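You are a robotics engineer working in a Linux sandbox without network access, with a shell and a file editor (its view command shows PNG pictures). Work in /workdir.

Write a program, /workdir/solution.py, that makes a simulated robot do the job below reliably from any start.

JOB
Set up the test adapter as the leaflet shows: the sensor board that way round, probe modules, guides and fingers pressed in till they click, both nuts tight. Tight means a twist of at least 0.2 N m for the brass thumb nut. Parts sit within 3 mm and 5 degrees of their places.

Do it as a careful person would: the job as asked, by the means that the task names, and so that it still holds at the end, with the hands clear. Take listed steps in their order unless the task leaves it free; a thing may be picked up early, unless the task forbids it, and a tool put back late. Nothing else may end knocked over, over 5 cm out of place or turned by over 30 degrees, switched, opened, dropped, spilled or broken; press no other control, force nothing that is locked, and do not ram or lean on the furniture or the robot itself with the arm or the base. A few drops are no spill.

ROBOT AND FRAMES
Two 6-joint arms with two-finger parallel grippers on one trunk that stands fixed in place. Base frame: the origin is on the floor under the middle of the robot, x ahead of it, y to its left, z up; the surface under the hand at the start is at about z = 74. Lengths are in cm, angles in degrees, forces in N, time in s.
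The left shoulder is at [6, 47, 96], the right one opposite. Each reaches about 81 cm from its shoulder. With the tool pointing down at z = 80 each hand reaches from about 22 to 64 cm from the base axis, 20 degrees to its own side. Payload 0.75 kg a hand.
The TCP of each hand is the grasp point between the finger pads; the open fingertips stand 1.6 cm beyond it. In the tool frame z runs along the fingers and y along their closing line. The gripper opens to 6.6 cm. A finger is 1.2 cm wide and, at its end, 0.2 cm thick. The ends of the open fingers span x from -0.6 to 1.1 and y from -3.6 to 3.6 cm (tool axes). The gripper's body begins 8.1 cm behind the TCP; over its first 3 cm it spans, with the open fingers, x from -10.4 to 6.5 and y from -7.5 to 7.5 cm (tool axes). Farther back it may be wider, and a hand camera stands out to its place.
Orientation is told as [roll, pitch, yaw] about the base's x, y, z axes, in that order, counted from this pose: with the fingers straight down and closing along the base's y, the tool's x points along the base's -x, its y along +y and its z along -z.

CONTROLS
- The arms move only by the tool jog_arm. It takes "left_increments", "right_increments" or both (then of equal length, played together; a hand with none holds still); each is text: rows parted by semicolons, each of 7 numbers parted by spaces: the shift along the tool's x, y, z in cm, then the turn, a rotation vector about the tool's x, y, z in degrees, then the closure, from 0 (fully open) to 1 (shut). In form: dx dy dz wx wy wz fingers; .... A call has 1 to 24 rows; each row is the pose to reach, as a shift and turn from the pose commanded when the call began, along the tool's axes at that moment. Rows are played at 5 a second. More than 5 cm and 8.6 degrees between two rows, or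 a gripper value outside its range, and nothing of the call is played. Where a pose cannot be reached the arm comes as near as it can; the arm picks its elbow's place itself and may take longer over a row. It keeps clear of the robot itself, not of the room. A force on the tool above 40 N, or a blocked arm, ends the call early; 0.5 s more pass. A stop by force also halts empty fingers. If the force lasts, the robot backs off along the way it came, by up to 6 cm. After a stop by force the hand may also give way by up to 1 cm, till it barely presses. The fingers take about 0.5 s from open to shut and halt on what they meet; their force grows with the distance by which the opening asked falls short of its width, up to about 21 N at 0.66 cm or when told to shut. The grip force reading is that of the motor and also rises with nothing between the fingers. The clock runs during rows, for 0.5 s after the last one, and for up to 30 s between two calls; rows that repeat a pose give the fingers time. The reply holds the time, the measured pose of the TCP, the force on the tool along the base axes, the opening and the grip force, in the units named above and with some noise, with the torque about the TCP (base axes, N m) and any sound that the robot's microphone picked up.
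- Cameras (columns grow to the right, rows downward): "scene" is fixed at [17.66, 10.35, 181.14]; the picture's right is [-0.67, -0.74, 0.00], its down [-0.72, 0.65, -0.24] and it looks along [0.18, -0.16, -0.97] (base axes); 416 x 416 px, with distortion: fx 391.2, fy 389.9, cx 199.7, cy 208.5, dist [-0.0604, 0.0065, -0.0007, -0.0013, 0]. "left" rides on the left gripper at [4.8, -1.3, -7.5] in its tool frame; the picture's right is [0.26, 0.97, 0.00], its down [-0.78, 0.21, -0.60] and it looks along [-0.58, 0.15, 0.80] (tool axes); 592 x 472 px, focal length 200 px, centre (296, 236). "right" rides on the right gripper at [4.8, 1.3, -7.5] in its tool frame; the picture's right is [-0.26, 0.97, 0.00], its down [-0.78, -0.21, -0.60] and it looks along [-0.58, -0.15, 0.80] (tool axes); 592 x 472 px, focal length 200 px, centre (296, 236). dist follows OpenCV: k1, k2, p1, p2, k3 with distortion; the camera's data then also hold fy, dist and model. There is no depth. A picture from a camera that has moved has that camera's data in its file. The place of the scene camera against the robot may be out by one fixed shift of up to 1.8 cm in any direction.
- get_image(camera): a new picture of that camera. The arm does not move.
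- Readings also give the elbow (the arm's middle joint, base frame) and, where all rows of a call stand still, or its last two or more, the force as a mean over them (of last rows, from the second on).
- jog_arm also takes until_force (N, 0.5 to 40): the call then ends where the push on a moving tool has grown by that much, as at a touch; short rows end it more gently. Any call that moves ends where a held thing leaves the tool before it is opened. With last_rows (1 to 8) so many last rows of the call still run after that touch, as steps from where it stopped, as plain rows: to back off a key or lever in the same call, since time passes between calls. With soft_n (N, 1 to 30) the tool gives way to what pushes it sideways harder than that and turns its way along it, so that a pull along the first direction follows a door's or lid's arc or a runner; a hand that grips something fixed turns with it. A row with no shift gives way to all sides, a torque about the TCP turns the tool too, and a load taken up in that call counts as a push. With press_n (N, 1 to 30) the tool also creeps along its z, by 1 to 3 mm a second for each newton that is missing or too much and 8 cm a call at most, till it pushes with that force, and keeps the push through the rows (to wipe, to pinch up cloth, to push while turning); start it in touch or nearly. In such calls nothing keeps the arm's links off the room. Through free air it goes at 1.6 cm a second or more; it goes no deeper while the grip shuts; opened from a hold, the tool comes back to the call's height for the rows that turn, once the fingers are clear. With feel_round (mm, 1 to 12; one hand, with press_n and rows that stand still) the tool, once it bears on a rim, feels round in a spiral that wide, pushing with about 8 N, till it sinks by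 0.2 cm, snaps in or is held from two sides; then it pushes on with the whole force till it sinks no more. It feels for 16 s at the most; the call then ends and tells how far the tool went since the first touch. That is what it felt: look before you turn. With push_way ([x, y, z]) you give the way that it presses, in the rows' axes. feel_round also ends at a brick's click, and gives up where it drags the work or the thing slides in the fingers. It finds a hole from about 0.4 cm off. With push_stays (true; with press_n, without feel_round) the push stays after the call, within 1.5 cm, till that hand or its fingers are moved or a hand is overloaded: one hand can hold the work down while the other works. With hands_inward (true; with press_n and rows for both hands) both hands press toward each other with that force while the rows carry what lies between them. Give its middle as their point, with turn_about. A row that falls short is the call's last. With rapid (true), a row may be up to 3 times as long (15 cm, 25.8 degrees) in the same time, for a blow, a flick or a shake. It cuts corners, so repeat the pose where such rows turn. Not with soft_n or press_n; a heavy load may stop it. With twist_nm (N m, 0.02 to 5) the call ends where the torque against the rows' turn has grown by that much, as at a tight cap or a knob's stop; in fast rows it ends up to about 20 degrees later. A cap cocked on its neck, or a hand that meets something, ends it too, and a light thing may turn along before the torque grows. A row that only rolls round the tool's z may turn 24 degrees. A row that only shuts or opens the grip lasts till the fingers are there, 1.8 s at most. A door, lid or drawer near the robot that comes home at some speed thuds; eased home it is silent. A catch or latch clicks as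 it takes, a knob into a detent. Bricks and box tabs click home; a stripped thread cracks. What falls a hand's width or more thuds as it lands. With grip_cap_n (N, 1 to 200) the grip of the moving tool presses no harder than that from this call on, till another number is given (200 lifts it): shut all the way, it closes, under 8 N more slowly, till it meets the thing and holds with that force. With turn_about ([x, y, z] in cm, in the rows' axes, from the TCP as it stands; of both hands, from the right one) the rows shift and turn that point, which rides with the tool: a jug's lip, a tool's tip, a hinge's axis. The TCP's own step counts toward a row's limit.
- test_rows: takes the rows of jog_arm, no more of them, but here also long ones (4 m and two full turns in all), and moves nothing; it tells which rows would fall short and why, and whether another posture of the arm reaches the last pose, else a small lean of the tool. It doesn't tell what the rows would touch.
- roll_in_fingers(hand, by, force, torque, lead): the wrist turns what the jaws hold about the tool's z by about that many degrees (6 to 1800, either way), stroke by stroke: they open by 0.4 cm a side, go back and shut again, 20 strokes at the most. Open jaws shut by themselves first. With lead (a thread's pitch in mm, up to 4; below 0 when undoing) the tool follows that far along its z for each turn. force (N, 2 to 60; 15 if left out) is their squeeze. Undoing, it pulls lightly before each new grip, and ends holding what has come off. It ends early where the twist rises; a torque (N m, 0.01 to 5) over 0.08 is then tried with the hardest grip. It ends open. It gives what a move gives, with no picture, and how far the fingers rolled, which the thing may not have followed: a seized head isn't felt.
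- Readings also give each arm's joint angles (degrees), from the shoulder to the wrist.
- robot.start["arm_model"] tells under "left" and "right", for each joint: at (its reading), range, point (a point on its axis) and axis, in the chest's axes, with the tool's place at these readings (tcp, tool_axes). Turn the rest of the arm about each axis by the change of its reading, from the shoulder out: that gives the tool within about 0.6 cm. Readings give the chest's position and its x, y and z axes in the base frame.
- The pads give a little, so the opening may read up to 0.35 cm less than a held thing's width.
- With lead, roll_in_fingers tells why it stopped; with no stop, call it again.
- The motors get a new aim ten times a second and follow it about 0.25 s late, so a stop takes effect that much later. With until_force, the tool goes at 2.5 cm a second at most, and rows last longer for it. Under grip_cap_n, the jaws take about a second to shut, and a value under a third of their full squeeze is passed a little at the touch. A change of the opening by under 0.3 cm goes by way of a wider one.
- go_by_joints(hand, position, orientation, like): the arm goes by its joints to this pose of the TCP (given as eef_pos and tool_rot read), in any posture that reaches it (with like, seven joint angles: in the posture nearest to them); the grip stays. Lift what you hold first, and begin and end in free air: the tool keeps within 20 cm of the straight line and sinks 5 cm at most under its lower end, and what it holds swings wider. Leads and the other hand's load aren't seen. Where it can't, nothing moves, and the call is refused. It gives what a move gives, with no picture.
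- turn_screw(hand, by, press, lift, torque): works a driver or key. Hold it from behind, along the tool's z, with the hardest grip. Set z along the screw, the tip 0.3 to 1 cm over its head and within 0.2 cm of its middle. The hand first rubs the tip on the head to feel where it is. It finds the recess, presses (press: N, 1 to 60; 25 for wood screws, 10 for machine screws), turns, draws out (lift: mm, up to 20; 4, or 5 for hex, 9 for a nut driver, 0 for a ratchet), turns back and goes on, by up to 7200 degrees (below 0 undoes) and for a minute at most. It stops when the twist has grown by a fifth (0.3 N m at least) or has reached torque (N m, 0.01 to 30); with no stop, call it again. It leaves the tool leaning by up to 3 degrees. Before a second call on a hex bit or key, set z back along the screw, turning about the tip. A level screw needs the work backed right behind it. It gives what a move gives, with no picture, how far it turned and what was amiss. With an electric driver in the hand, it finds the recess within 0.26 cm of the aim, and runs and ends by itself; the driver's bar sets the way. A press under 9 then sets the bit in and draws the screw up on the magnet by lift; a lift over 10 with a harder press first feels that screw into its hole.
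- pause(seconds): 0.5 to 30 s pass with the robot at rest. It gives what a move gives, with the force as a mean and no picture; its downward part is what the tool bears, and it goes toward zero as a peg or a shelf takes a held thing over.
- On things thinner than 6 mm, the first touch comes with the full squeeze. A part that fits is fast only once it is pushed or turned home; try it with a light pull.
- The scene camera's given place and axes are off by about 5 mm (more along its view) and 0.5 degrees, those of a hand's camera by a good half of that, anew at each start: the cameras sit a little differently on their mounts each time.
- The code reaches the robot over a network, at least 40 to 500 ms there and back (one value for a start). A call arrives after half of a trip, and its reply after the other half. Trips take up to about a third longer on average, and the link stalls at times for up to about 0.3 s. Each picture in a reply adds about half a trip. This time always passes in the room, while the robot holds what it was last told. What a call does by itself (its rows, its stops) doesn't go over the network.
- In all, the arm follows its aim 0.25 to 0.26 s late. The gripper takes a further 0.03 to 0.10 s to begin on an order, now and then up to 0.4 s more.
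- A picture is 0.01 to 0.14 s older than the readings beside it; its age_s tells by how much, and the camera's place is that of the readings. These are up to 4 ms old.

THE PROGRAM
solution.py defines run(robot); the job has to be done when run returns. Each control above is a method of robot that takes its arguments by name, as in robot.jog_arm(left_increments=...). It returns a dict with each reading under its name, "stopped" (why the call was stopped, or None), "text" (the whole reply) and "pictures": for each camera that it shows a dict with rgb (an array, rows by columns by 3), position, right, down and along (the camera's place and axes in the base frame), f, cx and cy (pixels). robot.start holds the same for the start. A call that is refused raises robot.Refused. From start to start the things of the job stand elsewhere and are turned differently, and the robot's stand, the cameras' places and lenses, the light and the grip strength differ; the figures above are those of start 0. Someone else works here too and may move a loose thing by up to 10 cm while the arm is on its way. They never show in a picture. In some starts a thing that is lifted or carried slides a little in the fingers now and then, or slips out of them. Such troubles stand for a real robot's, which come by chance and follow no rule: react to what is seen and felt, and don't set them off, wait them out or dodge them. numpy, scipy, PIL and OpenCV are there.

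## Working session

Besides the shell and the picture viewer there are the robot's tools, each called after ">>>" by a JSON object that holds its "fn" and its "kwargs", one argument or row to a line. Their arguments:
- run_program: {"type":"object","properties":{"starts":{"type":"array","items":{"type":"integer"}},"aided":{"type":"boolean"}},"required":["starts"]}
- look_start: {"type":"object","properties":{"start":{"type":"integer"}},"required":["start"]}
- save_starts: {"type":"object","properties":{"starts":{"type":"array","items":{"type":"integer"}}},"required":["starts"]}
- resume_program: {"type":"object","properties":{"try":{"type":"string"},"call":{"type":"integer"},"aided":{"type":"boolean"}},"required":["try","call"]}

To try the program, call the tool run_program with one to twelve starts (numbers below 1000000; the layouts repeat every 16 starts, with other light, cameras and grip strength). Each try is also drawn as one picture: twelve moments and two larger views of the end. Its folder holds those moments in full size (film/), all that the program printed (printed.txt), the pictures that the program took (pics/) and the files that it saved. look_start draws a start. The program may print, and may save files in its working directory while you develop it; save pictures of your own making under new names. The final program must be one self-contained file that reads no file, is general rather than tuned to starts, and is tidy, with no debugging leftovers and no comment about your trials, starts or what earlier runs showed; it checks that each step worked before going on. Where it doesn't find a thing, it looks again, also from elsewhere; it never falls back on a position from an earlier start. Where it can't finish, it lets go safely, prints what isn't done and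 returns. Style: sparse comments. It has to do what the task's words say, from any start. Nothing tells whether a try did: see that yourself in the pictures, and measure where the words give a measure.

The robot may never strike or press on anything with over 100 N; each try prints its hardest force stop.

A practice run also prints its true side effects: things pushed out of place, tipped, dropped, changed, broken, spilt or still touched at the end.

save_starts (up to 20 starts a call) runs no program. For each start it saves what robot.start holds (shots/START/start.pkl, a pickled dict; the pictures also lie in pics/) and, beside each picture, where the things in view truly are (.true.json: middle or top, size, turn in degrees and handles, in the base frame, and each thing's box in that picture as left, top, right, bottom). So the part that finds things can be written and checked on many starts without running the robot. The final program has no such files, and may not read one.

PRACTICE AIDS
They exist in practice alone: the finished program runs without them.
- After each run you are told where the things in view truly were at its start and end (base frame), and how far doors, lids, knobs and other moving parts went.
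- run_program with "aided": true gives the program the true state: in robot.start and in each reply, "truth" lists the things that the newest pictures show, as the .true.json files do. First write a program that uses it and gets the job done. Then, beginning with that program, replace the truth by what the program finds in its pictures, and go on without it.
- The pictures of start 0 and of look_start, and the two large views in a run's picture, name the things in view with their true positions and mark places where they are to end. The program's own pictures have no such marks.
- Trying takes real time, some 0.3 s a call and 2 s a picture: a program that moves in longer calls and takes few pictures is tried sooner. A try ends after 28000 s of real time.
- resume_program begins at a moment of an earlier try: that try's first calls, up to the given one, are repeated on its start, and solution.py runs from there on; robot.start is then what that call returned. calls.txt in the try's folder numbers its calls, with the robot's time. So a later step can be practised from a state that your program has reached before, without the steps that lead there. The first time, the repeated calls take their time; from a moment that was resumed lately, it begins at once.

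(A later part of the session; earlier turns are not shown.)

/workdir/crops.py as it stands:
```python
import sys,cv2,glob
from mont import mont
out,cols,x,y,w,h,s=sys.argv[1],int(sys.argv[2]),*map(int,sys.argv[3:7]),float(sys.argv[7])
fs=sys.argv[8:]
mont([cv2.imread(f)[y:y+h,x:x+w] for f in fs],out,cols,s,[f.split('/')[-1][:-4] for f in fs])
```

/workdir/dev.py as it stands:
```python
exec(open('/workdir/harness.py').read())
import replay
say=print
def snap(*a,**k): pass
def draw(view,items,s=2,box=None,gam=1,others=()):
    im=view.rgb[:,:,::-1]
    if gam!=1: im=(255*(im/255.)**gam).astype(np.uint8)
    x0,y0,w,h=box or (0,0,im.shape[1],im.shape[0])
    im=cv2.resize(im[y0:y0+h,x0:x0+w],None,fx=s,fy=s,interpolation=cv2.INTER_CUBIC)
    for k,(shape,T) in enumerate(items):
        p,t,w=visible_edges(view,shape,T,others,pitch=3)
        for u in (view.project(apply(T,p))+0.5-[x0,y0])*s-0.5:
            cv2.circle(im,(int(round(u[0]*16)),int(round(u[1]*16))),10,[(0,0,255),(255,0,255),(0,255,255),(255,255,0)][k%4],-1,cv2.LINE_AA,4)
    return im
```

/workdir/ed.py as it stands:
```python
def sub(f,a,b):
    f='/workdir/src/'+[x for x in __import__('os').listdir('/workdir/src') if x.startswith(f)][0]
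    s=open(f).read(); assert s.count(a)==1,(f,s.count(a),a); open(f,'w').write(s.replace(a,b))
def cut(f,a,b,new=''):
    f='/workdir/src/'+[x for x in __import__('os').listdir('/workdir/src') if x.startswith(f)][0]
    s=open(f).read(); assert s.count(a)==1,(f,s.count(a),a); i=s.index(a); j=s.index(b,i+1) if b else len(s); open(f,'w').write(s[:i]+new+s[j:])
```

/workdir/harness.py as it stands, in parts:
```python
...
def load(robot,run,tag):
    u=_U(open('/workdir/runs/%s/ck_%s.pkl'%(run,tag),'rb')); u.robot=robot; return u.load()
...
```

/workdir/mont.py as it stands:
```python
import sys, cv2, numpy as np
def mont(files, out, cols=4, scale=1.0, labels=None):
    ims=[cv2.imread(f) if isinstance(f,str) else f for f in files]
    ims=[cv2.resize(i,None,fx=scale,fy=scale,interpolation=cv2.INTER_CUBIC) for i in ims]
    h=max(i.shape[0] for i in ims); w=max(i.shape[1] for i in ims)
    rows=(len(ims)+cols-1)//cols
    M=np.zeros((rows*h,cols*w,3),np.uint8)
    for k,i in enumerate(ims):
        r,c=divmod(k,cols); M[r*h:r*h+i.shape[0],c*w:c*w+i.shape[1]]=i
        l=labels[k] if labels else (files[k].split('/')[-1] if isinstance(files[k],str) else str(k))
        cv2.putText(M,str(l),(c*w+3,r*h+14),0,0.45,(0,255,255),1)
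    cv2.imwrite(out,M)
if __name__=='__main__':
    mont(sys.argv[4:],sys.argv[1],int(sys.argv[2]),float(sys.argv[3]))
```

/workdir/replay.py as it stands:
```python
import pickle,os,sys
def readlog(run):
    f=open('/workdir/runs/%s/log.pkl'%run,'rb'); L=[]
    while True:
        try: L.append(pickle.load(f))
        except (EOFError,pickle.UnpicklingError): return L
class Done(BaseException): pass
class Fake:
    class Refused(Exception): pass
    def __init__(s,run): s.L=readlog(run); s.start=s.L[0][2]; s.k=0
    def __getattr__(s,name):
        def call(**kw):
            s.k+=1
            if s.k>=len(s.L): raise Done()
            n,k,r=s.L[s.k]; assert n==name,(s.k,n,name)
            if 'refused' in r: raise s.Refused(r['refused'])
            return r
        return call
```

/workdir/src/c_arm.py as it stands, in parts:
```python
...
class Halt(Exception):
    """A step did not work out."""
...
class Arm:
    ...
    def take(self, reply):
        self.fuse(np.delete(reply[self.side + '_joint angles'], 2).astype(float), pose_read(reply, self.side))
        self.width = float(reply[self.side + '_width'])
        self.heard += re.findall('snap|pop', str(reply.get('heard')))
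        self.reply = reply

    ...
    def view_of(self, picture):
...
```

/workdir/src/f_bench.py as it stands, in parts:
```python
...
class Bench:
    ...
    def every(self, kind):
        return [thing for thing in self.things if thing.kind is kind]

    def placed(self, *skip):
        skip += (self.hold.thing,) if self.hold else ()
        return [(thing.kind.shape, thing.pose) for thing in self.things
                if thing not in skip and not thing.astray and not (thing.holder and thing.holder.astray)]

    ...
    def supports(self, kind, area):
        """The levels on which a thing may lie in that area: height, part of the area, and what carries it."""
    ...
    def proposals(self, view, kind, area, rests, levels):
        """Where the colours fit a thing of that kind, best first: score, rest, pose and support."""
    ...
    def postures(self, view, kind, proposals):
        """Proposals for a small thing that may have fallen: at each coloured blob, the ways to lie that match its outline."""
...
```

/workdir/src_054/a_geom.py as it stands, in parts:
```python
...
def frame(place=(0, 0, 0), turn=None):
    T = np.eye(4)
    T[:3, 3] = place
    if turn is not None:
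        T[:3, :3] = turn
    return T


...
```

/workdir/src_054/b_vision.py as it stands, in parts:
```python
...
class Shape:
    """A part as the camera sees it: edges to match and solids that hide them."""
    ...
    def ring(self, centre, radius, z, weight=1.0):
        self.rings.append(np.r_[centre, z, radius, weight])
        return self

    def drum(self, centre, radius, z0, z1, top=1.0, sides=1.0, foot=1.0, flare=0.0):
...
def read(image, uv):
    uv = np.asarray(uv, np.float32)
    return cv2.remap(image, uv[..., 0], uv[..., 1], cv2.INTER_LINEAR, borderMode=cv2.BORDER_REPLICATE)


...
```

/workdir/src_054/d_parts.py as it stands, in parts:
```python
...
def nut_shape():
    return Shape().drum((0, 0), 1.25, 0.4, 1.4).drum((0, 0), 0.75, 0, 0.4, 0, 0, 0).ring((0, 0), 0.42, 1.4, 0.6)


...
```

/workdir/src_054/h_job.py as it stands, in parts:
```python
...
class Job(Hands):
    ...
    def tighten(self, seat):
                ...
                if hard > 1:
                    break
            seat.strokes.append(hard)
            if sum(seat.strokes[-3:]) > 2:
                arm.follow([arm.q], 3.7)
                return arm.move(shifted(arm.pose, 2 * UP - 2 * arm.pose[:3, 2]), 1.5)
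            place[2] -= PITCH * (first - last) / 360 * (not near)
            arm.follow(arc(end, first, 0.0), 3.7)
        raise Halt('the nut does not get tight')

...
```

```bash
cd /workdir && sed -n '771,905p' runs/054_start75/out.txt | grep -v "cand" | cut -c1-190 | head -110
```

```text
===== nut [0.  9.5 6.6] attempt 0 call 709
plan nut direct 2.89 ('right', 0, 51)
go right [ 68.23 -38.26  80.2 ] floor 81.0 least 1.00 wanted 0.90 16
sight nut share 0.72 n 43 tint 0.89 [ 1.21  0.53  0.04  0.   -0.01  0.01] #120
go right [ 69.43 -37.74  80.24] floor 0.0 least 1.00 wanted 0.90 4
sight nut share 0.70 n 44 tint 0.93 [-0.02 -0.    0.03  0.   -0.01  0.  ] #121
   hover [ 0.08 -0.01  1.71] slant 0.20 2.9
grip 2.45 of 2.50 [ 0.07 -0.09 -0.04  0.07 -0.   -0.14]
HALT the nut has left the fingers
===== nut [0.  9.5 6.6] attempt 1 call 720
   << 722 jog_arm stopped in row 1 (right hand): the held thing left the tool; the commanded pose is now the measured one stopped in row 1 (right hand): the held thing left the tool; the com
HALT the right arm was stopped on its way
===== nut [0.  9.5 6.6] attempt 2 call 722
go right [ 64.75 -39.37  88.71] floor 81.0 least 1.00 wanted 0.90 21
  spot 2.12 (0, array([ 69.86, -37.4 ,  74.67])) #122 TRUE [69.6, -38.1, 74.7] y-89 t0
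go right [ 66.89 -39.12  84.71] floor 0.0 least 1.00 wanted 0.90 4
  spot 2.10 (0, array([ 69.86, -37.42,  74.67])) #123 TRUE [69.6, -38.1, 74.7] y-89 t0
plan nut direct 2.93 ('right', 0, 51)
go right [ 69.35 -37.94  80.2 ] floor 81.0 least 1.00 wanted 0.90 29
sight nut share 0.65 n 41 tint 0.89 [-0.09 -0.06  0.03 -0.    0.    0.  ] #124
   hover [ 0.11 -0.02  1.85] slant 0.22 4.1
grip 2.52 of 2.50 [ 0.01 -0.19 -0.18  0.01  0.08 -0.35]
  held 0.81 0.81 n 35 [-0.31  0.   -0.09  0.02 -0.91 -0.02] 2.52 #125
go right [57.93  5.29 88.52] floor 83.5 least 1.24 wanted 0.88 21
  base [0. 0. 0. 0. 0. 0.]
  held 0.81 0.81 n 35 [-0.3   0.01 -0.08  0.03 -0.54 -0.03] 2.52 #126
   hover [ 0.03 -0.22  0.22] slant 0.01 2.5
   hover [-0.17 -0.18  0.08] slant 0.01 2.4
   hover [ 0.23 -0.16  0.72] slant 0.01 2.9
   hover [-0.07  0.02  0.3 ] slant 0.01 2.4
land (0, 0) [-0.01  0.05 -0.03] 5.1 [ 0.3  -0.28 -0.01]
   push 4 0 [ 0.01  0.07 -0.05] 6.0
   push 7 0 [-0.16 -0.11 -0.74] 7.4
  base [0. 0. 0. 0. 0. 0.]
  held 0.70 0.92 n 42 [ -0.38   0.01  -0.29   0.01 -22.33  -0.01] 2.5 #127
   seen [ 0.02  0.03 -0.53] lean 21.5
HALT the nut has turned too far in the fingers
===== nut [0.  9.5 6.6] attempt 3 call 755
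  held 0.89 0.89 n 37 [ -0.47   0.01  -0.31   0.   -20.19  -0.01] 2.31 #128
go right [ 37.33 -15.52  78.4 ] floor 81.0 least 0.82 wanted 0.62 21
  held 0.84 0.84 n 35 [ -0.46   0.01  -0.33   0.   -20.46  -0.01] 2.31 #129
   hover [0.27 0.21 1.2 ] slant 0.00 4.3
put [-0.15 -0.07  0.08 -0.51  0.71 -0.02] [-2.2, -2.5, 6.0]
  release 3.90 3.93
go right [ 36.97 -17.66  88.  ] floor 81.0 least 1.00 wanted 0.90 26
  spot 2.15 (2, array([ 38.48, -14.27,  74.73])) #130 TRUE [38.3, -14.8, 74.7] y-108 t0
go right [ 38.34 -16.16  84.  ] floor 0.0 least 1.00 wanted 0.90 4
  spot 2.12 (2, array([ 38.49, -14.25,  74.73])) #131 TRUE [38.3, -14.8, 74.7] y-108 t0
plan nut direct inf
  staged 1 right 0 -36 0 [ 37.19 -15.35  75.25] 120
go right [ 38.57 -13.09  79.81] floor 81.0 least 1.00 wanted 0.90 17
sight nut share 0.90 n 32 tint 0.33 [ 0.01 -0.16 -0.01  0.34 -0.14  0.  ] #132
   hover [0.03 0.05 1.9 ] slant 0.14 2.3
grip 2.41 of 2.50 [ 0.01 -0.07 -0.19 -0.02 -0.05  0.02]
  held 0.73 0.73 n 24 [ 0.14 -0.   -0.21  0.    0.21  0.  ] 2.41 #133
go right [ 37.11 -15.54  78.89] floor 81.0 least 2.70 wanted 1.00 55
  held 0.45 0.84 n 27 [ 0.3   0.   -0.57  0.    3.77  0.  ] 2.41 #134
   hover [0.1  0.2  1.05] slant 0.00 4.2
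put [-0.23 -0.1   0.06 -0.63  0.29  0.23] [-2.5, -2.4, 6.6]
  release 3.90 3.86
plan nut direct 0.58 ('right', 270, -8)
go right [ 38.63 -14.55  80.18] floor 81.0 least 1.00 wanted 0.90 41
sight nut share 0.79 n 34 tint 0.91 [-0.26 -0.02  0.06  0.05  0.16  0.06] #135
   hover [-0.04  0.19  1.87] slant 0.09 3.2
   hover [0.03 0.05 1.9 ] slant 0.09 3.8
grip 2.36 of 2.50 [ 0.11  0.03 -0.09  0.26 -0.04  0.15]
  held 0.66 0.66 n 15 [ 0.09  0.   -0.13  0.    0.64  0.  ] 2.36 #136
go right [57.88  5.36 88.04] floor 81.0 least 1.41 wanted 1.00 20
  base [0. 0. 0. 0. 0. 0.]
  held 0.81 0.81 n 19 [ 0.11  0.   -0.14  0.    0.96 -0.  ] 2.36 #137
   hover [-0.17 -0.01  0.36] slant 0.00 5.1
   hover [-0.09  0.07  0.45] slant 0.00 4.0
   hover [-0.02 -0.09  0.5 ] slant 0.00 4.3
land (0, 0) [ 0.1  -0.05 -0.37] 5.8 [-0.36  0.19 -0.25]
  base [0. 0. 0. 0. 0. 0.]
  held 0.81 0.81 n 19 [ 0.11  0.   -0.14  0.    0.99 -0.  ] 2.36 #138
   seen [ 0.1  -0.08 -0.35] lean 0.4
  lower 0.80 [ 0.16  0.03  1.37  0.33 -0.7  -0.24] [-3.4, -3.2, 4.8]
  release 3.90 3.93
  base [0. 0. 0. 0. 0. 0.]
examine ['0.81', '0.84', '0.43', '0.43'] 30 tint 1.00 [-0.02  0.   -0.41 -2.16  0.26 -0.  ] [] #139
tighten left 31 1.919345088388475 -78.08065491161153
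go right [ 24. -56. 100.] floor 81.0 least 1.00 wanted 0.90 27
go left [58.23  5.87 87.17] floor 81.0 least 0.94 wanted 0.90 25
  base [0. 0. 0. 0. 0. 0.]
stroke 0 h 0.00 -0.37 share 0.72 #140
   hover [-0.11  0.29  0.98] slant 0.00 0.6
   hover [-0.05  0.17  1.63] slant 0.00 2.5
   hover [-0.35  0.26  0.54] slant 0.00 0.7
   hover [-0.17  0.12  1.12] slant 0.00 2.3
    tw -0.06 0 2.31 [11.9, -12.8, -1.5]
    tw -0.06 0 2.31 [11.9, -11.4, -1.4]
    tw -0.07 0 2.31 [11.0, -10.0, -1.5]
    tw -0.04 0 2.31 [-12.9, 9.7, 6.0]
    tw -0.03 0 2.31 [-13.5, 8.9, 6.1]
    tw 0.04 0 2.31 [-14.6, 10.7, 5.9]
  base [-0.02 -0.04 -0.   -0.01  0.03  0.04]
stroke 1 h 0.00 -0.31 share 0.57 1
    tw -0.10 0 2.42 [12.6, -13.2, -2.7]
    tw -0.02 0 2.32 [11.2, -11.1, -4.2]
    tw -0.04 0 2.32 [14.7, -11.0, -4.4]
    tw -0.03 0 2.32 [-11.4, 8.1, 2.2]
    tw -0.09 0 2.32 [-11.9, 7.4, 2.8]
    tw -0.00 0 2.32 [-13.4, 6.9, 0.7]
  base [-0.02 -0.03  0.01 -0.01  0.04  0.05]
stroke 2 h -0.01 -0.31 share 0.58 2
    tw -0.05 0 2.45 [13.2, -13.8, -3.1]
    tw -0.05 0 2.45 [11.6, -11.8, -3.2]
    tw -0.06 0 2.45 [12.4, -9.1, -4.0]
    tw -0.02 0 2.45 [-12.0, 9.8, 3.2]
```

```bash
cd /workdir && sed -n '905,1045p' runs/054_start75/out.txt | awk '/tw /{printf "%s ", $2; next} {print ""; printf "%s", substr($0,1,110)}' | tail -45; echo; sed -n '740,771p' runs/054_start75/out.txt | awk '/tw /{printf "%s ", $2; next} {print ""; printf "%s", substr($0,1,110)}'
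```

```text
-0.04 
  base [-0.   -0.03 -0.02 -0.    0.03  0.04]
stroke 3 h 0.00 -0.28 share 0.59 3-0.03 -0.06 -0.08 -0.07 -0.04 -0.02 
  base [ 0.   -0.03 -0.01  0.    0.02  0.04]
stroke 4 h 0.00 -0.29 share 0.58 4-0.05 -0.05 -0.07 0.02 -0.07 -0.03 
  base [-0.02 -0.04 -0.04 -0.    0.02  0.04]
stroke 5 h 0.02 -0.28 share 0.62 5-0.02 -0.05 -0.03 -0.06 -0.05 -0.04 
  base [-0.01 -0.03  0.   -0.    0.03  0.04]
stroke 6 h 0.00 -0.31 share 0.69 6-0.04 -0.03 -0.08 -0.06 -0.07 -0.04 
  base [-0.01 -0.04 -0.   -0.01  0.03  0.04]
stroke 7 h 0.00 -0.29 share 0.62 7-0.05 -0.04 -0.05 -0.04 -0.05 -0.06 
  base [-0.   -0.04 -0.01 -0.02  0.01  0.04]
stroke 8 h 0.01 -0.29 share 0.63 8-0.01 -0.01 -0.05 -0.03 0.00 0.05 
  base [-0.01 -0.03 -0.   -0.01  0.03  0.04]
stroke 9 h 0.00 -0.31 share 0.58 #141-0.02 -0.06 -0.10 -0.06 -0.05 0.00 
  base [ 0.   -0.01 -0.02  0.02  0.02  0.03]
stroke 10 h 0.01 -0.31 share 0.59 1-0.06 -0.01 -0.09 -0.06 0.01 -0.08 
  base [-0.   -0.02 -0.02  0.02  0.01  0.03]
stroke 11 h 0.02 -0.28 share 0.57 2-0.06 -0.07 -0.04 -0.06 -0.10 -0.01 
  base [ 0.   -0.02  0.   -0.01  0.02  0.04]
stroke 12 h 0.00 -0.30 share 0.62 3-0.01 -0.04 -0.05 -0.05 -0.09 -0.05 
  base [ 0.02 -0.02 -0.01  0.01  0.01  0.04]
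stroke 13 h 0.01 -0.31 share 0.62 4-0.11 -0.11 -0.04 -0.02 -0.02 -0.02 
  base [ 0.01 -0.03 -0.02  0.02  0.    0.02]
stroke 14 h 0.02 -0.29 share 0.59 5-0.06 -0.04 -0.03 -0.01 -0.01 -0.04 
  base [ 0.   -0.02 -0.01 -0.    0.01  0.03]
stroke 15 h 0.01 -0.29 share 0.59 6
HALT the nut does not get tight
===== nut [0.  9.5 6.6] attempt 4 call 951
  base [ 0.01 -0.03 -0.01  0.03  0.02  0.02]
examine ['0.81', '0.81'] 41 tint 1.00 [-0.08 -0.02 -0.28  0.87 -2.05  0.  ] [] #142
tighten left 31 1.9171789691708554 -78.08282103082914
go left [58.16  5.82 87.31] floor 0.0 least 0.62 wanted 0.39 3
  base [-0.01 -0.01 -0.03 -0.    0.01  0.03]
stroke 0 h 0.00 -0.32 share 0.66 #143
   hover [-0.22 -0.12  1.68] slant 0.00 -1.8
   hover [-0.23  0.1   0.83] slant 0.00 2.3
   hover [-0.12 -0.06  1.24] slant 0.00 1.5-0.02 -0.03 -0.03 -0.04 0.01 -0.03 
  base [-0.01 -0.02  0.02 -0.01  0.03  0.04]
stroke 1 h 0.00 -0.31 share 0.67 1-0.05 -0.06 -0.04 -0.07 -0.04 -0.01 
  base [-0.01 -0.02  0.02  0.    0.04  0.04]
stroke 2 h 0.00 -0.33 share 0.59 2-0.06 -0.05 -0.01 -0.04 -0.04 -0.02 
  base [ 0.01 -0.03 -0.    0.03  0.02  0.03]
stroke 3 h 0.02 -0.30 share 0.65 3-0.06 -0.09 -0.04 -0.04 -0.04 0.07 
  base [ 0.01  0.    0.01 -0.    0.02  0.04]
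-0.12 -0.04 -0.04 -0.04 0.02 
  base [ 0.03 -0.02 -0.    0.03 -0.   -0.05]
stroke 21 h 0.18 0.18 share 0.72 3-0.05 -0.06 -0.05 0.02 0.02 -0.02 -0.04 0.06 
  base [ 0.03 -0.02 -0.02  0.01  0.   -0.07]
stroke 22 h 0.15 0.15 share 0.72 4-0.04 -0.02 -0.06 -0.07 -0.02 0.05 0.11 0.27 
  base [ 0.02  0.   -0.04  0.03 -0.   -0.05]
stroke 23 h 0.11 0.11 share 0.73 50.24 0.33 
CHECKPOINT s15 call 709 t 1405.8
cpu 78 wall 970
===== nut [0.  9.5 6.6] attempt 0 call 709
```

```bash
cd /workdir && sed -n '818,850p' runs/054_start75/out.txt | grep -E "cand|spot" | cut -c1-150; python3 crops.py v/a.png 4 420 150 360 300 1.2 runs/054_start75/s/{123,130,131,132,134,135,137,140}_*
```

```text
  cand nut 2 [ 38.56 -14.21  75.4 ] yaw 0 score 1.23 share 0.92 n 23
  cand nut 0 [ 38.45 -14.33  74.  ] yaw 0 score 1.23 share 0.87 n 27
  cand nut 1 [ 37.86 -15.24  75.25] yaw 150 score 1.20 share 0.45 n 12
  cand nut 1 [36.97 -8.04 75.25] yaw -45 score 0.34 share 0.00 n 0
  cand nut 0 [36.67 -8.22 74.  ] yaw 0 score 0.33 share 0.00 n 0
  cand nut 1 [37.11 -8.22 75.25] yaw -60 score 0.33 share 0.00 n 0
  cand nut 2 [36.72 -8.18 75.4 ] yaw 0 score 0.33 share 0.00 n 0
  cand nut 1 [ 47.11 -20.5   75.25] yaw 105 score 0.33 share 0.00 n 0
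  cand nut 1 [ 48.87 -20.04  75.25] yaw -75 score 0.33 share 0.00 n 0
  cand nut 1 [ 47.08 -20.26  75.25] yaw 90 score 0.33 share 0.00 n 0
  spot 2.15 (2, array([ 38.48, -14.27,  74.73])) #130 TRUE [38.3, -14.8, 74.7] y-108 t0
  cand nut 2 [ 38.59 -14.2   75.4 ] yaw 0 score 1.23 share 0.88 n 30
  cand nut 0 [ 38.38 -14.29  74.  ] yaw 0 score 1.23 share 0.81 n 32
  cand nut 1 [ 37.84 -15.26  75.25] yaw 150 score 1.19 share 0.39 n 12
  spot 2.12 (2, array([ 38.49, -14.25,  74.73])) #131 TRUE [38.3, -14.8, 74.7] y-108 t0
```

View /workdir/v/a.png

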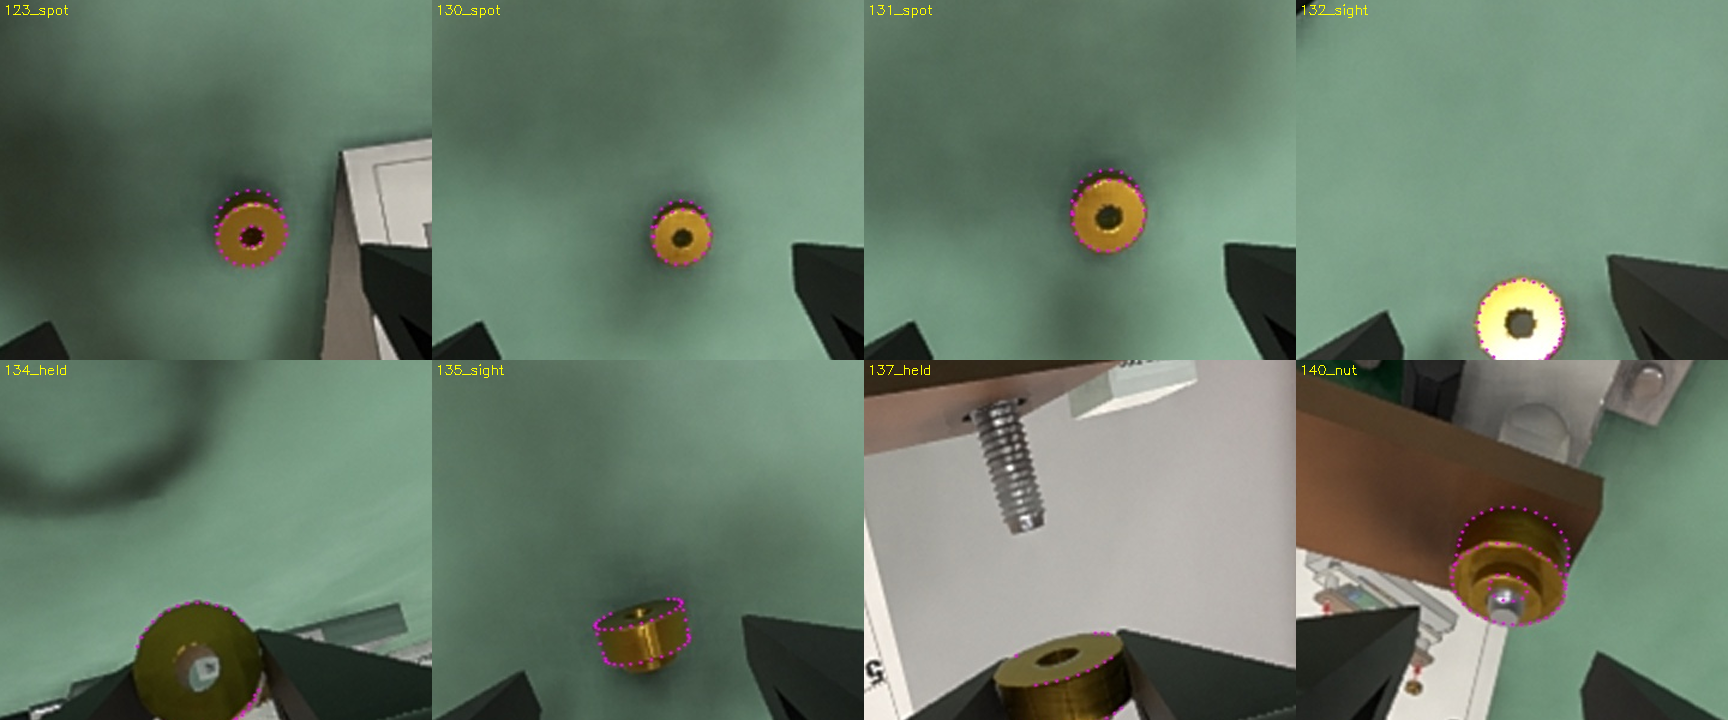

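```bash
cd /workdir && for f in runs/05[0-4]_*/out.txt runs/04*_*/out.txt; do grep -H -E "^  spot [12]\.[5-9]|^  spot 2" $f | while read l; do echo "$l"; done | grep -F -f <(grep -A12 "cand nut [12]" $f | grep -E "^  spot" | grep -oE "#[0-9]+ " ; echo XXXX) ; done | sed 's/array//; s/runs.//; s/.out.txt//' | cut -c1-150 | head -50
```

```text
050_start40:  spot 2.15 (2, ([ 56.65, -24.73,  74.73])) #209 TRUE [69.8, -42.1, 74.7] y-65 t0
050_start40:  spot 2.13 (0, ([ 56.5 , -24.79,  74.67])) #210 TRUE [69.8, -42.1, 74.7] y-65 t0
050_start40:  spot 1.83 (2, ([59.08,  0.84, 83.53])) #221 TRUE [59.4, 0.7, 83.5] y110 t180
050_start40:  spot 1.97 (2, ([58.87,  0.66, 83.54])) #222 TRUE [59.4, 0.7, 83.5] y110 t180
050_start40:  spot 2.01 (1, ([47.2 ,  5.08, 75.25])) #227 TRUE [47.2, 5.2, 75.2] y-120 t90
050_start40:  spot 1.98 (1, ([46.86,  5.36, 75.25])) #228 TRUE [47.2, 5.2, 75.2] y-120 t90
054_start51:  spot 2.10 (0, ([ 70.21, -36.19,  74.67])) #118 TRUE [70.2, -36.2, 74.7] y-64 t0 [58.5, -13.7, 83.5] y-58 t0
054_start51:  spot 2.10 (0, ([ 70.23, -36.24,  74.67])) #119 TRUE [70.2, -36.2, 74.7] y-64 t0 [58.5, -13.7, 83.5] y-58 t0
054_start61:  spot 2.13 (0, ([ 55.77, -43.48,  74.67])) #121 TRUE [63.6, -37.7, 74.7] y-86 t0
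054_start61:  spot 2.09 (0, ([ 55.82, -43.47,  74.67])) #122 TRUE [63.6, -37.7, 74.7] y-86 t0
054_start61:  spot 1.50 (1, ([ 61.87, -26.06,  79.45])) #139 TRUE [62.3, -26.4, 79.0] y-73 t0
054_start61:  spot 1.52 (1, ([ 61.9 , -26.17,  79.45])) #140 TRUE [62.3, -26.4, 79.0] y-73 t0
054_start61:  spot 2.11 (2, ([ 37.55, -15.35,  74.73])) #171 TRUE [37.7, -15.5, 74.7] y21 t0
054_start61:  spot 2.12 (2, ([ 37.56, -15.31,  74.73])) #172 TRUE [37.7, -15.5, 74.7] y21 t0
054_start61:  spot 1.97 (2, ([68.5 , 11.63, 74.73])) #184 TRUE [68.7, 11.5, 74.7] y-28 t180
054_start61:  spot 1.97 (2, ([68.44, 11.64, 74.73])) #185 TRUE [68.7, 11.5, 74.7] y-28 t180
054_start75:  spot 2.12 (0, ([ 69.86, -37.4 ,  74.67])) #122 TRUE [69.6, -38.1, 74.7] y-89 t0
054_start75:  spot 2.10 (0, ([ 69.86, -37.42,  74.67])) #123 TRUE [69.6, -38.1, 74.7] y-89 t0
054_start75:  spot 2.15 (2, ([ 38.48, -14.27,  74.73])) #130 TRUE [38.3, -14.8, 74.7] y-108 t0
054_start75:  spot 2.12 (2, ([ 38.49, -14.25,  74.73])) #131 TRUE [38.3, -14.8, 74.7] y-108 t0
```

```bash
cd /workdir && cat > spotlib.py <<'E'
exec(open('/workdir/dev.py').read())
_say=print
def dbg(*a): pass
def truth(*a): pass
_L={}
def case(run,k,tag):
    """job from a checkpoint, arm and view of snap k"""
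    if run not in _L: _L.clear(); _L[run]=replay.readlog(run)
    L=_L[run]; job,seats=load(None,run,tag)
    im=cv2.resize(cv2.imread(glob.glob('/workdir/runs/%s/s/%03d_*'%(run,k))[0]),None,fx=.5,fy=.5,interpolation=cv2.INTER_AREA)[::4,::4,::-1].astype(int)
    n=min((n for n,x in enumerate(L) if x[0]=='get_image' and x[1]['camera']!='scene'),key=lambda n:np.abs(L[n][2]['pictures'][L[n][1]['camera']]['rgb'][::4,::4,:3]-im).mean())
    r=next(L[m][2] for m in range(n,0,-1) if 'right_width' in L[m][2])
    for a in job.arms: a.take(r)
    arm=job.arms[L[n][1]['camera']=='right']
    v=job.scene; v.light=cv2.GaussianBlur((v.rgb.astype(np.float32) / 255) ** 2.2, (0, 0), 0.6)
    job.things=[t for t in job.things if t.kind is not LEAFLET or t.pose[2,2]<.95]
    return job,seats,arm,arm.view_of(L[n][2]['pictures'][arm.side])
E
cat > t68.py <<'E'
exec(open('/workdir/spotlib.py').read())
C=[('050_start40',(209,210),(56.6,-24.7),0),('050_start40',(221,222),(59,.7),2),('050_start40',(227,228),(47,5.2),1),('054_start51',(118,119),(70.2,-36.2),0),('054_start61',(121,122),(55.8,-43.5),0),('054_start61',(171,172),(37.6,-15.3),0),('054_start61',(184,185),(68.5,11.6),2),('054_start75',(122,123),(69.9,-37.4),0),('054_start75',(130,131),(38.5,-14.3),0)]
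def variant(w1,w2,w3):
    s=Shape().drum((0, 0), 1.25, 0.4, 1.4).drum((0, 0), 0.75, 0, 0.4, 0, w3, w1).ring((0, 0), 0.42, 1.4, 0.6)
    return s.ring((0,0),.42,0,w2) if w2 else s
for run,ks,at,true in C:
    for k in ks:
        job,seats,arm,v=case(run,k,'s14')
        for t in job.every(NUT): t.astray=True
        area=(at,(2.5,2.5)); found=job.postures(v,NUT,job.proposals(v,NUT,area,NUT.rests,job.supports(NUT,area)))[:10]
        out='%s %d true %d '%(run,k,true)
        for w in ((0,0,0),(0,1,0),(.6,.6,.6),(1,1,1)):
            S=variant(*w); m=[0,0,0]
            for score,rest,pose,_ in found:
                f=job.fit(arm,v,S,pose,rest,(0.35, 0.35, 0.05, 0.5, 0.5, 9 if rest.span else .01),job.placed()); i=NUT.rests.index(rest); m[i]=max(m[i],score+f.share)
            out+='| %.2f %.2f %.2f %s'%(*m,'ok ' if np.argmax(m)==true else 'BAD')
        print(out)
E
python3 t68.py
```

```text
050_start40 209 true 0 | 2.14 1.67 2.15 BAD| 2.14 1.68 2.07 ok | 2.14 1.66 1.95 ok | 2.14 1.67 1.87 ok 
050_start40 210 true 0 | 2.14 1.71 2.05 ok | 2.14 1.63 1.97 ok | 2.14 1.65 1.88 ok | 2.14 1.67 1.81 ok 
050_start40 221 true 2 | 1.81 1.54 1.85 ok | 1.81 1.54 1.84 ok | 1.81 1.52 1.83 ok | 1.81 1.51 1.83 ok 
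050_start40 222 true 2 | 1.74 1.27 1.97 ok | 1.74 1.32 1.84 ok | 1.74 1.32 1.92 ok | 1.74 1.33 1.90 ok 
050_start40 227 true 1 | 1.77 2.10 1.80 ok | 1.77 2.02 1.78 ok | 1.77 2.03 1.73 ok | 1.77 2.00 1.64 ok 
050_start40 228 true 1 | 1.58 2.14 1.63 ok | 1.58 2.08 1.60 ok | 1.58 2.09 1.59 ok | 1.58 2.07 1.58 ok 
054_start51 118 true 0 | 2.10 1.92 2.03 ok | 2.10 1.80 2.01 ok | 2.10 1.83 1.90 ok | 2.10 1.81 1.85 ok 
054_start51 119 true 0 | 2.10 1.89 1.96 ok | 2.10 1.81 1.94 ok | 2.10 1.81 1.84 ok | 2.10 1.78 1.79 ok 
054_start61 121 true 0 | 2.12 1.67 2.05 ok | 2.12 1.64 1.99 ok | 2.12 1.65 1.89 ok | 2.12 1.63 1.84 ok 
054_start61 122 true 0 | 2.10 1.70 1.95 ok | 2.10 1.61 1.91 ok | 2.10 1.62 1.81 ok | 2.10 1.61 1.75 ok 
054_start61 171 true 0 | 2.07 1.57 2.10 BAD| 2.07 1.57 2.02 ok | 2.07 1.55 1.91 ok | 2.07 1.55 1.84 ok 
054_start61 172 true 0 | 2.05 1.58 2.11 BAD| 2.05 1.62 2.01 ok | 2.05 1.57 1.92 ok | 2.05 1.55 1.84 ok 
054_start61 184 true 2 | 1.90 1.77 1.96 ok | 1.90 1.75 1.92 ok | 1.90 1.74 1.90 ok | 1.90 1.72 1.88 BAD
054_start61 185 true 2 | 1.93 1.73 1.97 ok | 1.93 1.68 1.99 ok | 1.93 1.66 1.94 ok | 1.93 1.70 1.93 ok 
054_start75 122 true 0 | 2.12 1.87 2.06 ok | 2.12 1.79 1.99 ok | 2.12 1.79 1.90 ok | 2.12 1.76 1.83 ok 
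054_start75 123 true 0 | 2.11 1.81 1.97 ok | 2.11 1.75 1.94 ok | 2.11 1.77 1.84 ok | 2.11 1.75 1.79 ok 
054_start75 130 true 0 | 2.09 1.66 2.13 BAD| 2.09 1.70 2.03 ok | 2.09 1.63 1.93 ok | 2.09 1.63 1.86 ok 
054_start75 131 true 0 | 2.04 1.56 2.11 BAD| 2.04 1.59 2.03 ok | 2.04 1.57 1.93 ok | 2.04 1.57 1.86 ok 
```

```bash
cd /workdir && cat > e22.py <<'E'
exec(open('ed.py').read())
sub('d',"""    return Shape().drum((0, 0), 1.25, 0.4, 1.4).drum((0, 0), 0.75, 0, 0.4, 0, 0, 0).ring((0, 0), 0.42, 1.4, 0.6)""",
"""    shape = Shape().drum((0, 0), 1.25, 0.4, 1.4).drum((0, 0), 0.75, 0, 0.4, top=0, sides=0.4, foot=0.4)
    return shape.ring((0, 0), 0.42, 1.4, 0.6).ring((0, 0), 0.42, 0, 0.6)""")
sub('h',"""        raise Halt('the nut does not get tight')""","""        if nut.pose[2, 3] < low[2] - 0.15:  # it sinks so low only when it is upside down
            nut.rest, nut.pose, seat.filled = NUT.rests[-1], frame(low) @ NUT.rests[-1].pose, False
        raise Halt('the nut does not get tight')""")
E
python3 e22.py; grep -nE "=====|HALT|STOPPED|<<|DROP" runs/054_start74/out.txt | cut -c1-170 | head -70
```

```text
76:===== red probe module [0.   4.75 0.  ] attempt 0 call 32
86:HALT the red probe module has slid round in the fingers
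87:===== red probe module [0.   4.75 0.  ] attempt 1 call 47
132:   << 91 jog_arm None heard: snap
139:===== blue probe module [0.   2.85 0.  ] attempt 0 call 95
166:   << 128 jog_arm None heard: snap
173:===== yellow probe module [0.   0.95 0.  ] attempt 0 call 132
196:   << 160 jog_arm None heard: snap
203:===== yellow probe module [ 0.   -0.95  0.  ] attempt 0 call 164
225:   << 189 jog_arm None heard: snap
232:===== red probe module [ 0.   -2.85  0.  ] attempt 0 call 193
256:   << 221 jog_arm None heard: snap
263:===== blue probe module [ 0.   -4.75  0.  ] attempt 0 call 225
289:   << 258 jog_arm None heard: snap
296:===== short sleeve [ 0.  -9.5  0. ] attempt 0 call 262
322:===== short sleeve [0.  9.5 0. ] attempt 0 call 287
349:===== carrier [0.  0.  1.8] attempt 0 call 315
384:===== guide [ 0.   -6.83  2.6 ] attempt 0 call 353
395:DROP guide at [ 49.25 -37.68  80.98]
396:HALT dropped on purpose
397:===== guide [ 0.   -6.83  2.6 ] attempt 1 call 371
771:HALT the guide does not go into its hole
772:===== guide [ 0.   -6.83  2.6 ] attempt 2 call 561
790:HALT the guide has turned too far in the fingers
791:===== guide [ 0.   -6.83  2.6 ] attempt 3 call 584
899:HALT the guide does not go into its hole
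900:===== guide [ 0.   -6.83  2.6 ] attempt 4 call 689
1032:HALT the guide does not go into its hole
1033:===== guide [ 0.   -6.83  2.6 ] attempt 5 call 818
1167:HALT the guide does not go into its hole
1168:===== guide [ 0.   -6.83  2.6 ] attempt 6 call 947
1229:HALT the guide has turned too far in the fingers
1230:===== guide [ 0.   -6.83  2.6 ] attempt 7 call 1007
1248:HALT the guide has turned too far in the fingers
1249:===== guide [ 0.   -6.83  2.6 ] attempt 8 call 1031
1366:HALT the guide has turned too far in the fingers
1367:STOPPED the guide could not be fitted
1368:   << 1127 jog_arm stopped in row 7 (right hand): the force on the tool passed its limit at 40 N (the readings are from after the stop); the commanded pose is now th
1370:   << 1130 jog_arm stopped in row 4 (right hand): the force on the tool passed its limit at 48 N (the readings are from after the stop); the commanded pose is now th
1371:   << 1131 go_by_joints stopped (right hand): the force on the tool passed its limit at 40 N (the readings are from after the stop); the commanded pose is now the me
```

```bash
cd /workdir && sed -n '397,771p' runs/054_start74/out.txt | grep -vE "cand|hover|  base|^go|spot 0.00|push" | cut -c1-150 | sed -E 's/TRUE.*//' | head -90
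```

```text
===== guide [ 0.   -6.83  2.6 ] attempt 1 call 371
  spot 1.35 (0, array([ 44.38, -41.93,  76.35])) #69 
  spot 1.41 (1, array([ 44.11, -42.12,  75.9 ])) #70 
  spot 1.44 (1, array([ 43.56, -41.55,  75.89])) #71 
  spot 1.52 (1, array([ 42.82, -37.92,  75.91])) #72 
  spot 1.34 (0, array([ 42.79, -38.63,  76.36])) #73 
  spot 1.40 (1, array([ 43.62, -41.53,  75.89])) #74 
  spot 1.30 (1, array([ 49.24, -37.64,  75.89])) #75 
  spot 1.24 (1, array([ 49.23, -38.15,  75.9 ])) #76 
  spot 1.08 (2, array([ 48.88, -37.57,  76.89])) #77 
  spot 1.34 (1, array([ 49.31, -37.76,  75.89])) #78 
  spot 1.24 (1, array([ 49.24, -38.16,  75.9 ])) #79 
  spot 1.22 (0, array([ 42.67, -38.15,  76.37])) #80 
  spot 1.33 (1, array([ 43.69, -41.51,  75.9 ])) #81 
  spot 1.38 (2, array([ 39.67, -25.32,  76.89])) #83 
  spot 1.28 (1, array([ 41.67, -25.15,  75.9 ])) #84 
  spot 1.22 (0, array([ 53.84, -10.9 ,  75.06])) #85 
  spot 1.17 (0, array([ 53.92, -14.66,  75.06])) #86 
  spot 1.04 (1, array([57.27, -8.77, 79.41])) #88 
  spot 1.36 (2, array([58.41, 30.71, 75.6 ])) #90 
  spot 1.11 (0, array([58.24, 30.75, 77.25])) #91 
  spot 1.25 (2, array([52.55, 22.33, 75.59])) #92 
plan guide direct 5.46 ('right', 270, -36)
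  staged 0 right 270 -36 0 [ 46.6 -10.   74.6] 120
sight guide share 0.60 n 32 tint 0.99 [ 0.67  0.01 -0.04  0.18  0.54  0.06] #94
grip 3.08 of 3.20 [ 0.05 -0.04 -0.1  -0.1  -0.09 -0.04]
  held 0.60 0.75 n 42 [ 0.1  -0.   -0.01  2.23  3.77 -1.44] 3.08 #95
  held 0.39 0.51 n 29 [ 0.3   0.01  0.16 -0.    2.41 -0.  ] 3.07 #96
put [-0.13 -0.08  0.01 -0.21  0.32 -0.17] [-4.1, -3.9, 5.8]
  release 4.60 4.58
plan guide direct 1.30 ('right', 90, 27)
sight guide share 0.65 n 34 tint 1.00 [ 0.06  0.06 -0.   -0.   -0.    0.37] #97
grip 3.08 of 3.20 [-0.05  0.01 -0.08  0.   -0.01  0.44]
  held 0.62 0.74 n 40 [-0.04  0.   -0.21 -0.   -4.93  0.01] 3.08 #98
  host 0.88 [-0.05  0.01  0.01  0.02 -0.01 -0.01]
  held 0.70 0.70 n 23 [-0.04  0.   -0.2  -0.01 -4.3   0.02] 3.08 #99
land (0, 0) [0.11 0.02 0.17] 6.9 [ 0.35 -0.24 -0.16]
  host 0.77 [-0.    0.04  0.01  0.04 -0.02  0.04]
  held 0.69 0.69 n 20 [-0.05  0.   -0.21 -0.   -5.12  0.  ] 3.08 #100
   seen [0.1  0.06 0.14] lean 1.5
land (0, 0) [0.04 0.1  0.18] 6.5 [ 0.45 -0.04 -0.06]
  host 0.77 [ 0.01  0.04  0.    0.06 -0.01  0.01]
  held 0.77 0.77 n 22 [-0.05  0.   -0.21 -0.   -5.41  0.01] 3.08 #101
   seen [0.08 0.13 0.14] lean 1.1
land (-0.12, 0) [-0.08  0.01  0.19] 4.0 [ 0.19  0.13 -0.22]
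  host 0.79 [ 0.    0.03  0.02  0.05 -0.    0.06]
  held 0.77 0.77 n 24 [-0.05  0.   -0.21 -0.   -5.18  0.01] 3.08 #102
   seen [-0.06  0.04  0.17] lean 0.2
land (0.12, 0) [0.23 0.18 0.18] 9.0 [ 0.83  0.05 -0.22]
  host 0.78 [ 0.01  0.04  0.01  0.04 -0.01  0.07]
  held 0.70 0.70 n 17 [-0.05  0.   -0.21 -0.   -5.21  0.01] 3.08 #103
   seen [0.23 0.17 0.14] lean 0.9
land (0, 0.12) [-0.05  0.17  0.19] 5.4 [ 0.63 -0.23 -0.05]
  host 0.80 [-0.08 -0.04  0.01  0.08 -0.   -0.04]
  held 0.82 0.82 n 26 [-0.06  0.   -0.21 -0.   -5.63 -0.  ] 3.08 #104
   seen [0.01 0.26 0.14] lean 1.0
land (0, -0.12) [0.07 0.02 0.21] 5.4 [ 0.57  0.11 -0.17]
  host 0.77 [-0.06 -0.04 -0.01  0.04 -0.    0.02]
  held 0.73 0.73 n 23 [-0.06  0.   -0.21 -0.   -5.31  0.  ] 3.08 #105
   seen [-0.01  0.06  0.13] lean 0.4
land (-0.24, 0) [-0.07 -0.01  0.49] 8.3 [ 0.5  -0.25 -0.32]
  host 0.79 [ 0.01  0.04  0.03  0.03 -0.01  0.09]
  held 0.55 0.74 n 28 [ 0.42  0.01 -0.48  0.    7.18  0.01] 3.08 #106
   seen [-0.12 -0.91  0.55] lean 11.8
land (0.24, 0) [0.26 0.24 0.43] 8.2 [ 0.32 -0.05 -0.18]
  host 0.73 [ 0.03  0.04  0.    0.01  0.01 -0.03]
  held 0.61 0.61 n 20 [ 0.41  0.01 -0.49  0.    7.66  0.01] 3.08 #107
   seen [0.27 0.31 0.34] lean 0.1
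land (0, 0.24) [0.03 0.35 0.37] 5.4 [ 0.58  0.02 -0.17]
  host 0.75 [ 0.05  0.04  0.    0.    0.04 -0.13]
  held 0.61 0.61 n 22 [ 0.4   0.   -0.5  -0.    7.93  0.01] 3.08 #108
   seen [0.11 0.38 0.29] lean 0.6
land (0, -0.24) [ 0.28 -0.08  0.4 ] 7.1 [ 0.49 -0.41 -0.28]
  host 0.75 [ 0.02  0.12  0.03 -0.03 -0.03  0.14]
  held 0.50 0.65 n 18 [ 0.15  0.01 -0.19  0.   -3.12  0.02] 3.08 #109
   seen [0.36 0.6  0.29] lean 11.9
HALT the guide does not go into its hole
```

```bash
cd /workdir && python3 crops.py v/a.png 4 400 130 400 400 1.05 runs/054_start74/s/{070,072,094,095,097,098,099,100}_*; ls runs/054_start56/s | wc -l; grep -nE "=====|HALT|STOPPED|DROP" runs/054_start56/out.txt | tail -24 | cut -c1-120; grep -nE "=====|HALT|STOPPED|DROP" runs/054_start71/out.txt | tail -22 | cut -c1-120
```

```text
305
654:HALT the right arm was stopped while it pushed
655:===== guide [ 0.   -6.83  2.6 ] attempt 2 call 493
661:HALT the right arm was stopped while it pushed
662:===== guide [ 0.   -6.83  2.6 ] attempt 3 call 502
710:===== guide [0.   6.83 2.6 ] attempt 0 call 552
719:DROP guide at [ 43.9  -30.9   81.62]
720:HALT dropped on purpose
721:===== guide [0.   6.83 2.6 ] attempt 1 call 564
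1004:HALT no grip gets at the guide
1005:===== guide [0.   6.83 2.6 ] attempt 2 call 651
1255:HALT the guide is nowhere to be seen
1256:===== guide [0.   6.83 2.6 ] attempt 3 call 727
1469:HALT the guide is nowhere to be seen
1470:===== guide [0.   6.83 2.6 ] attempt 4 call 804
1726:HALT the guide is nowhere to be seen
1727:===== guide [0.   6.83 2.6 ] attempt 5 call 883
1977:HALT the guide is nowhere to be seen
1978:===== guide [0.   6.83 2.6 ] attempt 6 call 959
2217:HALT the guide is nowhere to be seen
2218:===== guide [0.   6.83 2.6 ] attempt 7 call 1042
2473:HALT the guide is nowhere to be seen
2474:===== guide [0.   6.83 2.6 ] attempt 8 call 1125
2727:HALT no grip gets at the guide
2728:STOPPED the guide could not be fitted
347:===== carrier [0.  0.  1.8] attempt 0 call 283
378:===== guide [ 0.   -6.83  2.6 ] attempt 0 call 314
408:===== guide [0.   6.83 2.6 ] attempt 0 call 346
419:DROP guide at [ 43.92 -31.43  81.37]
420:HALT dropped on purpose
421:===== guide [0.   6.83 2.6 ] attempt 1 call 362
675:HALT the guide is nowhere to be seen
676:===== guide [0.   6.83 2.6 ] attempt 2 call 438
920:HALT the guide is nowhere to be seen
921:===== guide [0.   6.83 2.6 ] attempt 3 call 512
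1184:HALT the guide is nowhere to be seen
1185:===== guide [0.   6.83 2.6 ] attempt 4 call 592
1442:HALT the guide is nowhere to be seen
1443:===== guide [0.   6.83 2.6 ] attempt 5 call 669
1696:HALT the guide is nowhere to be seen
1697:===== guide [0.   6.83 2.6 ] attempt 6 call 743
1952:HALT the guide is nowhere to be seen
1953:===== guide [0.   6.83 2.6 ] attempt 7 call 823
2203:HALT the guide is nowhere to be seen
2204:===== guide [0.   6.83 2.6 ] attempt 8 call 900
2471:HALT the guide is not where it was
2472:STOPPED the guide could not be fitted
```

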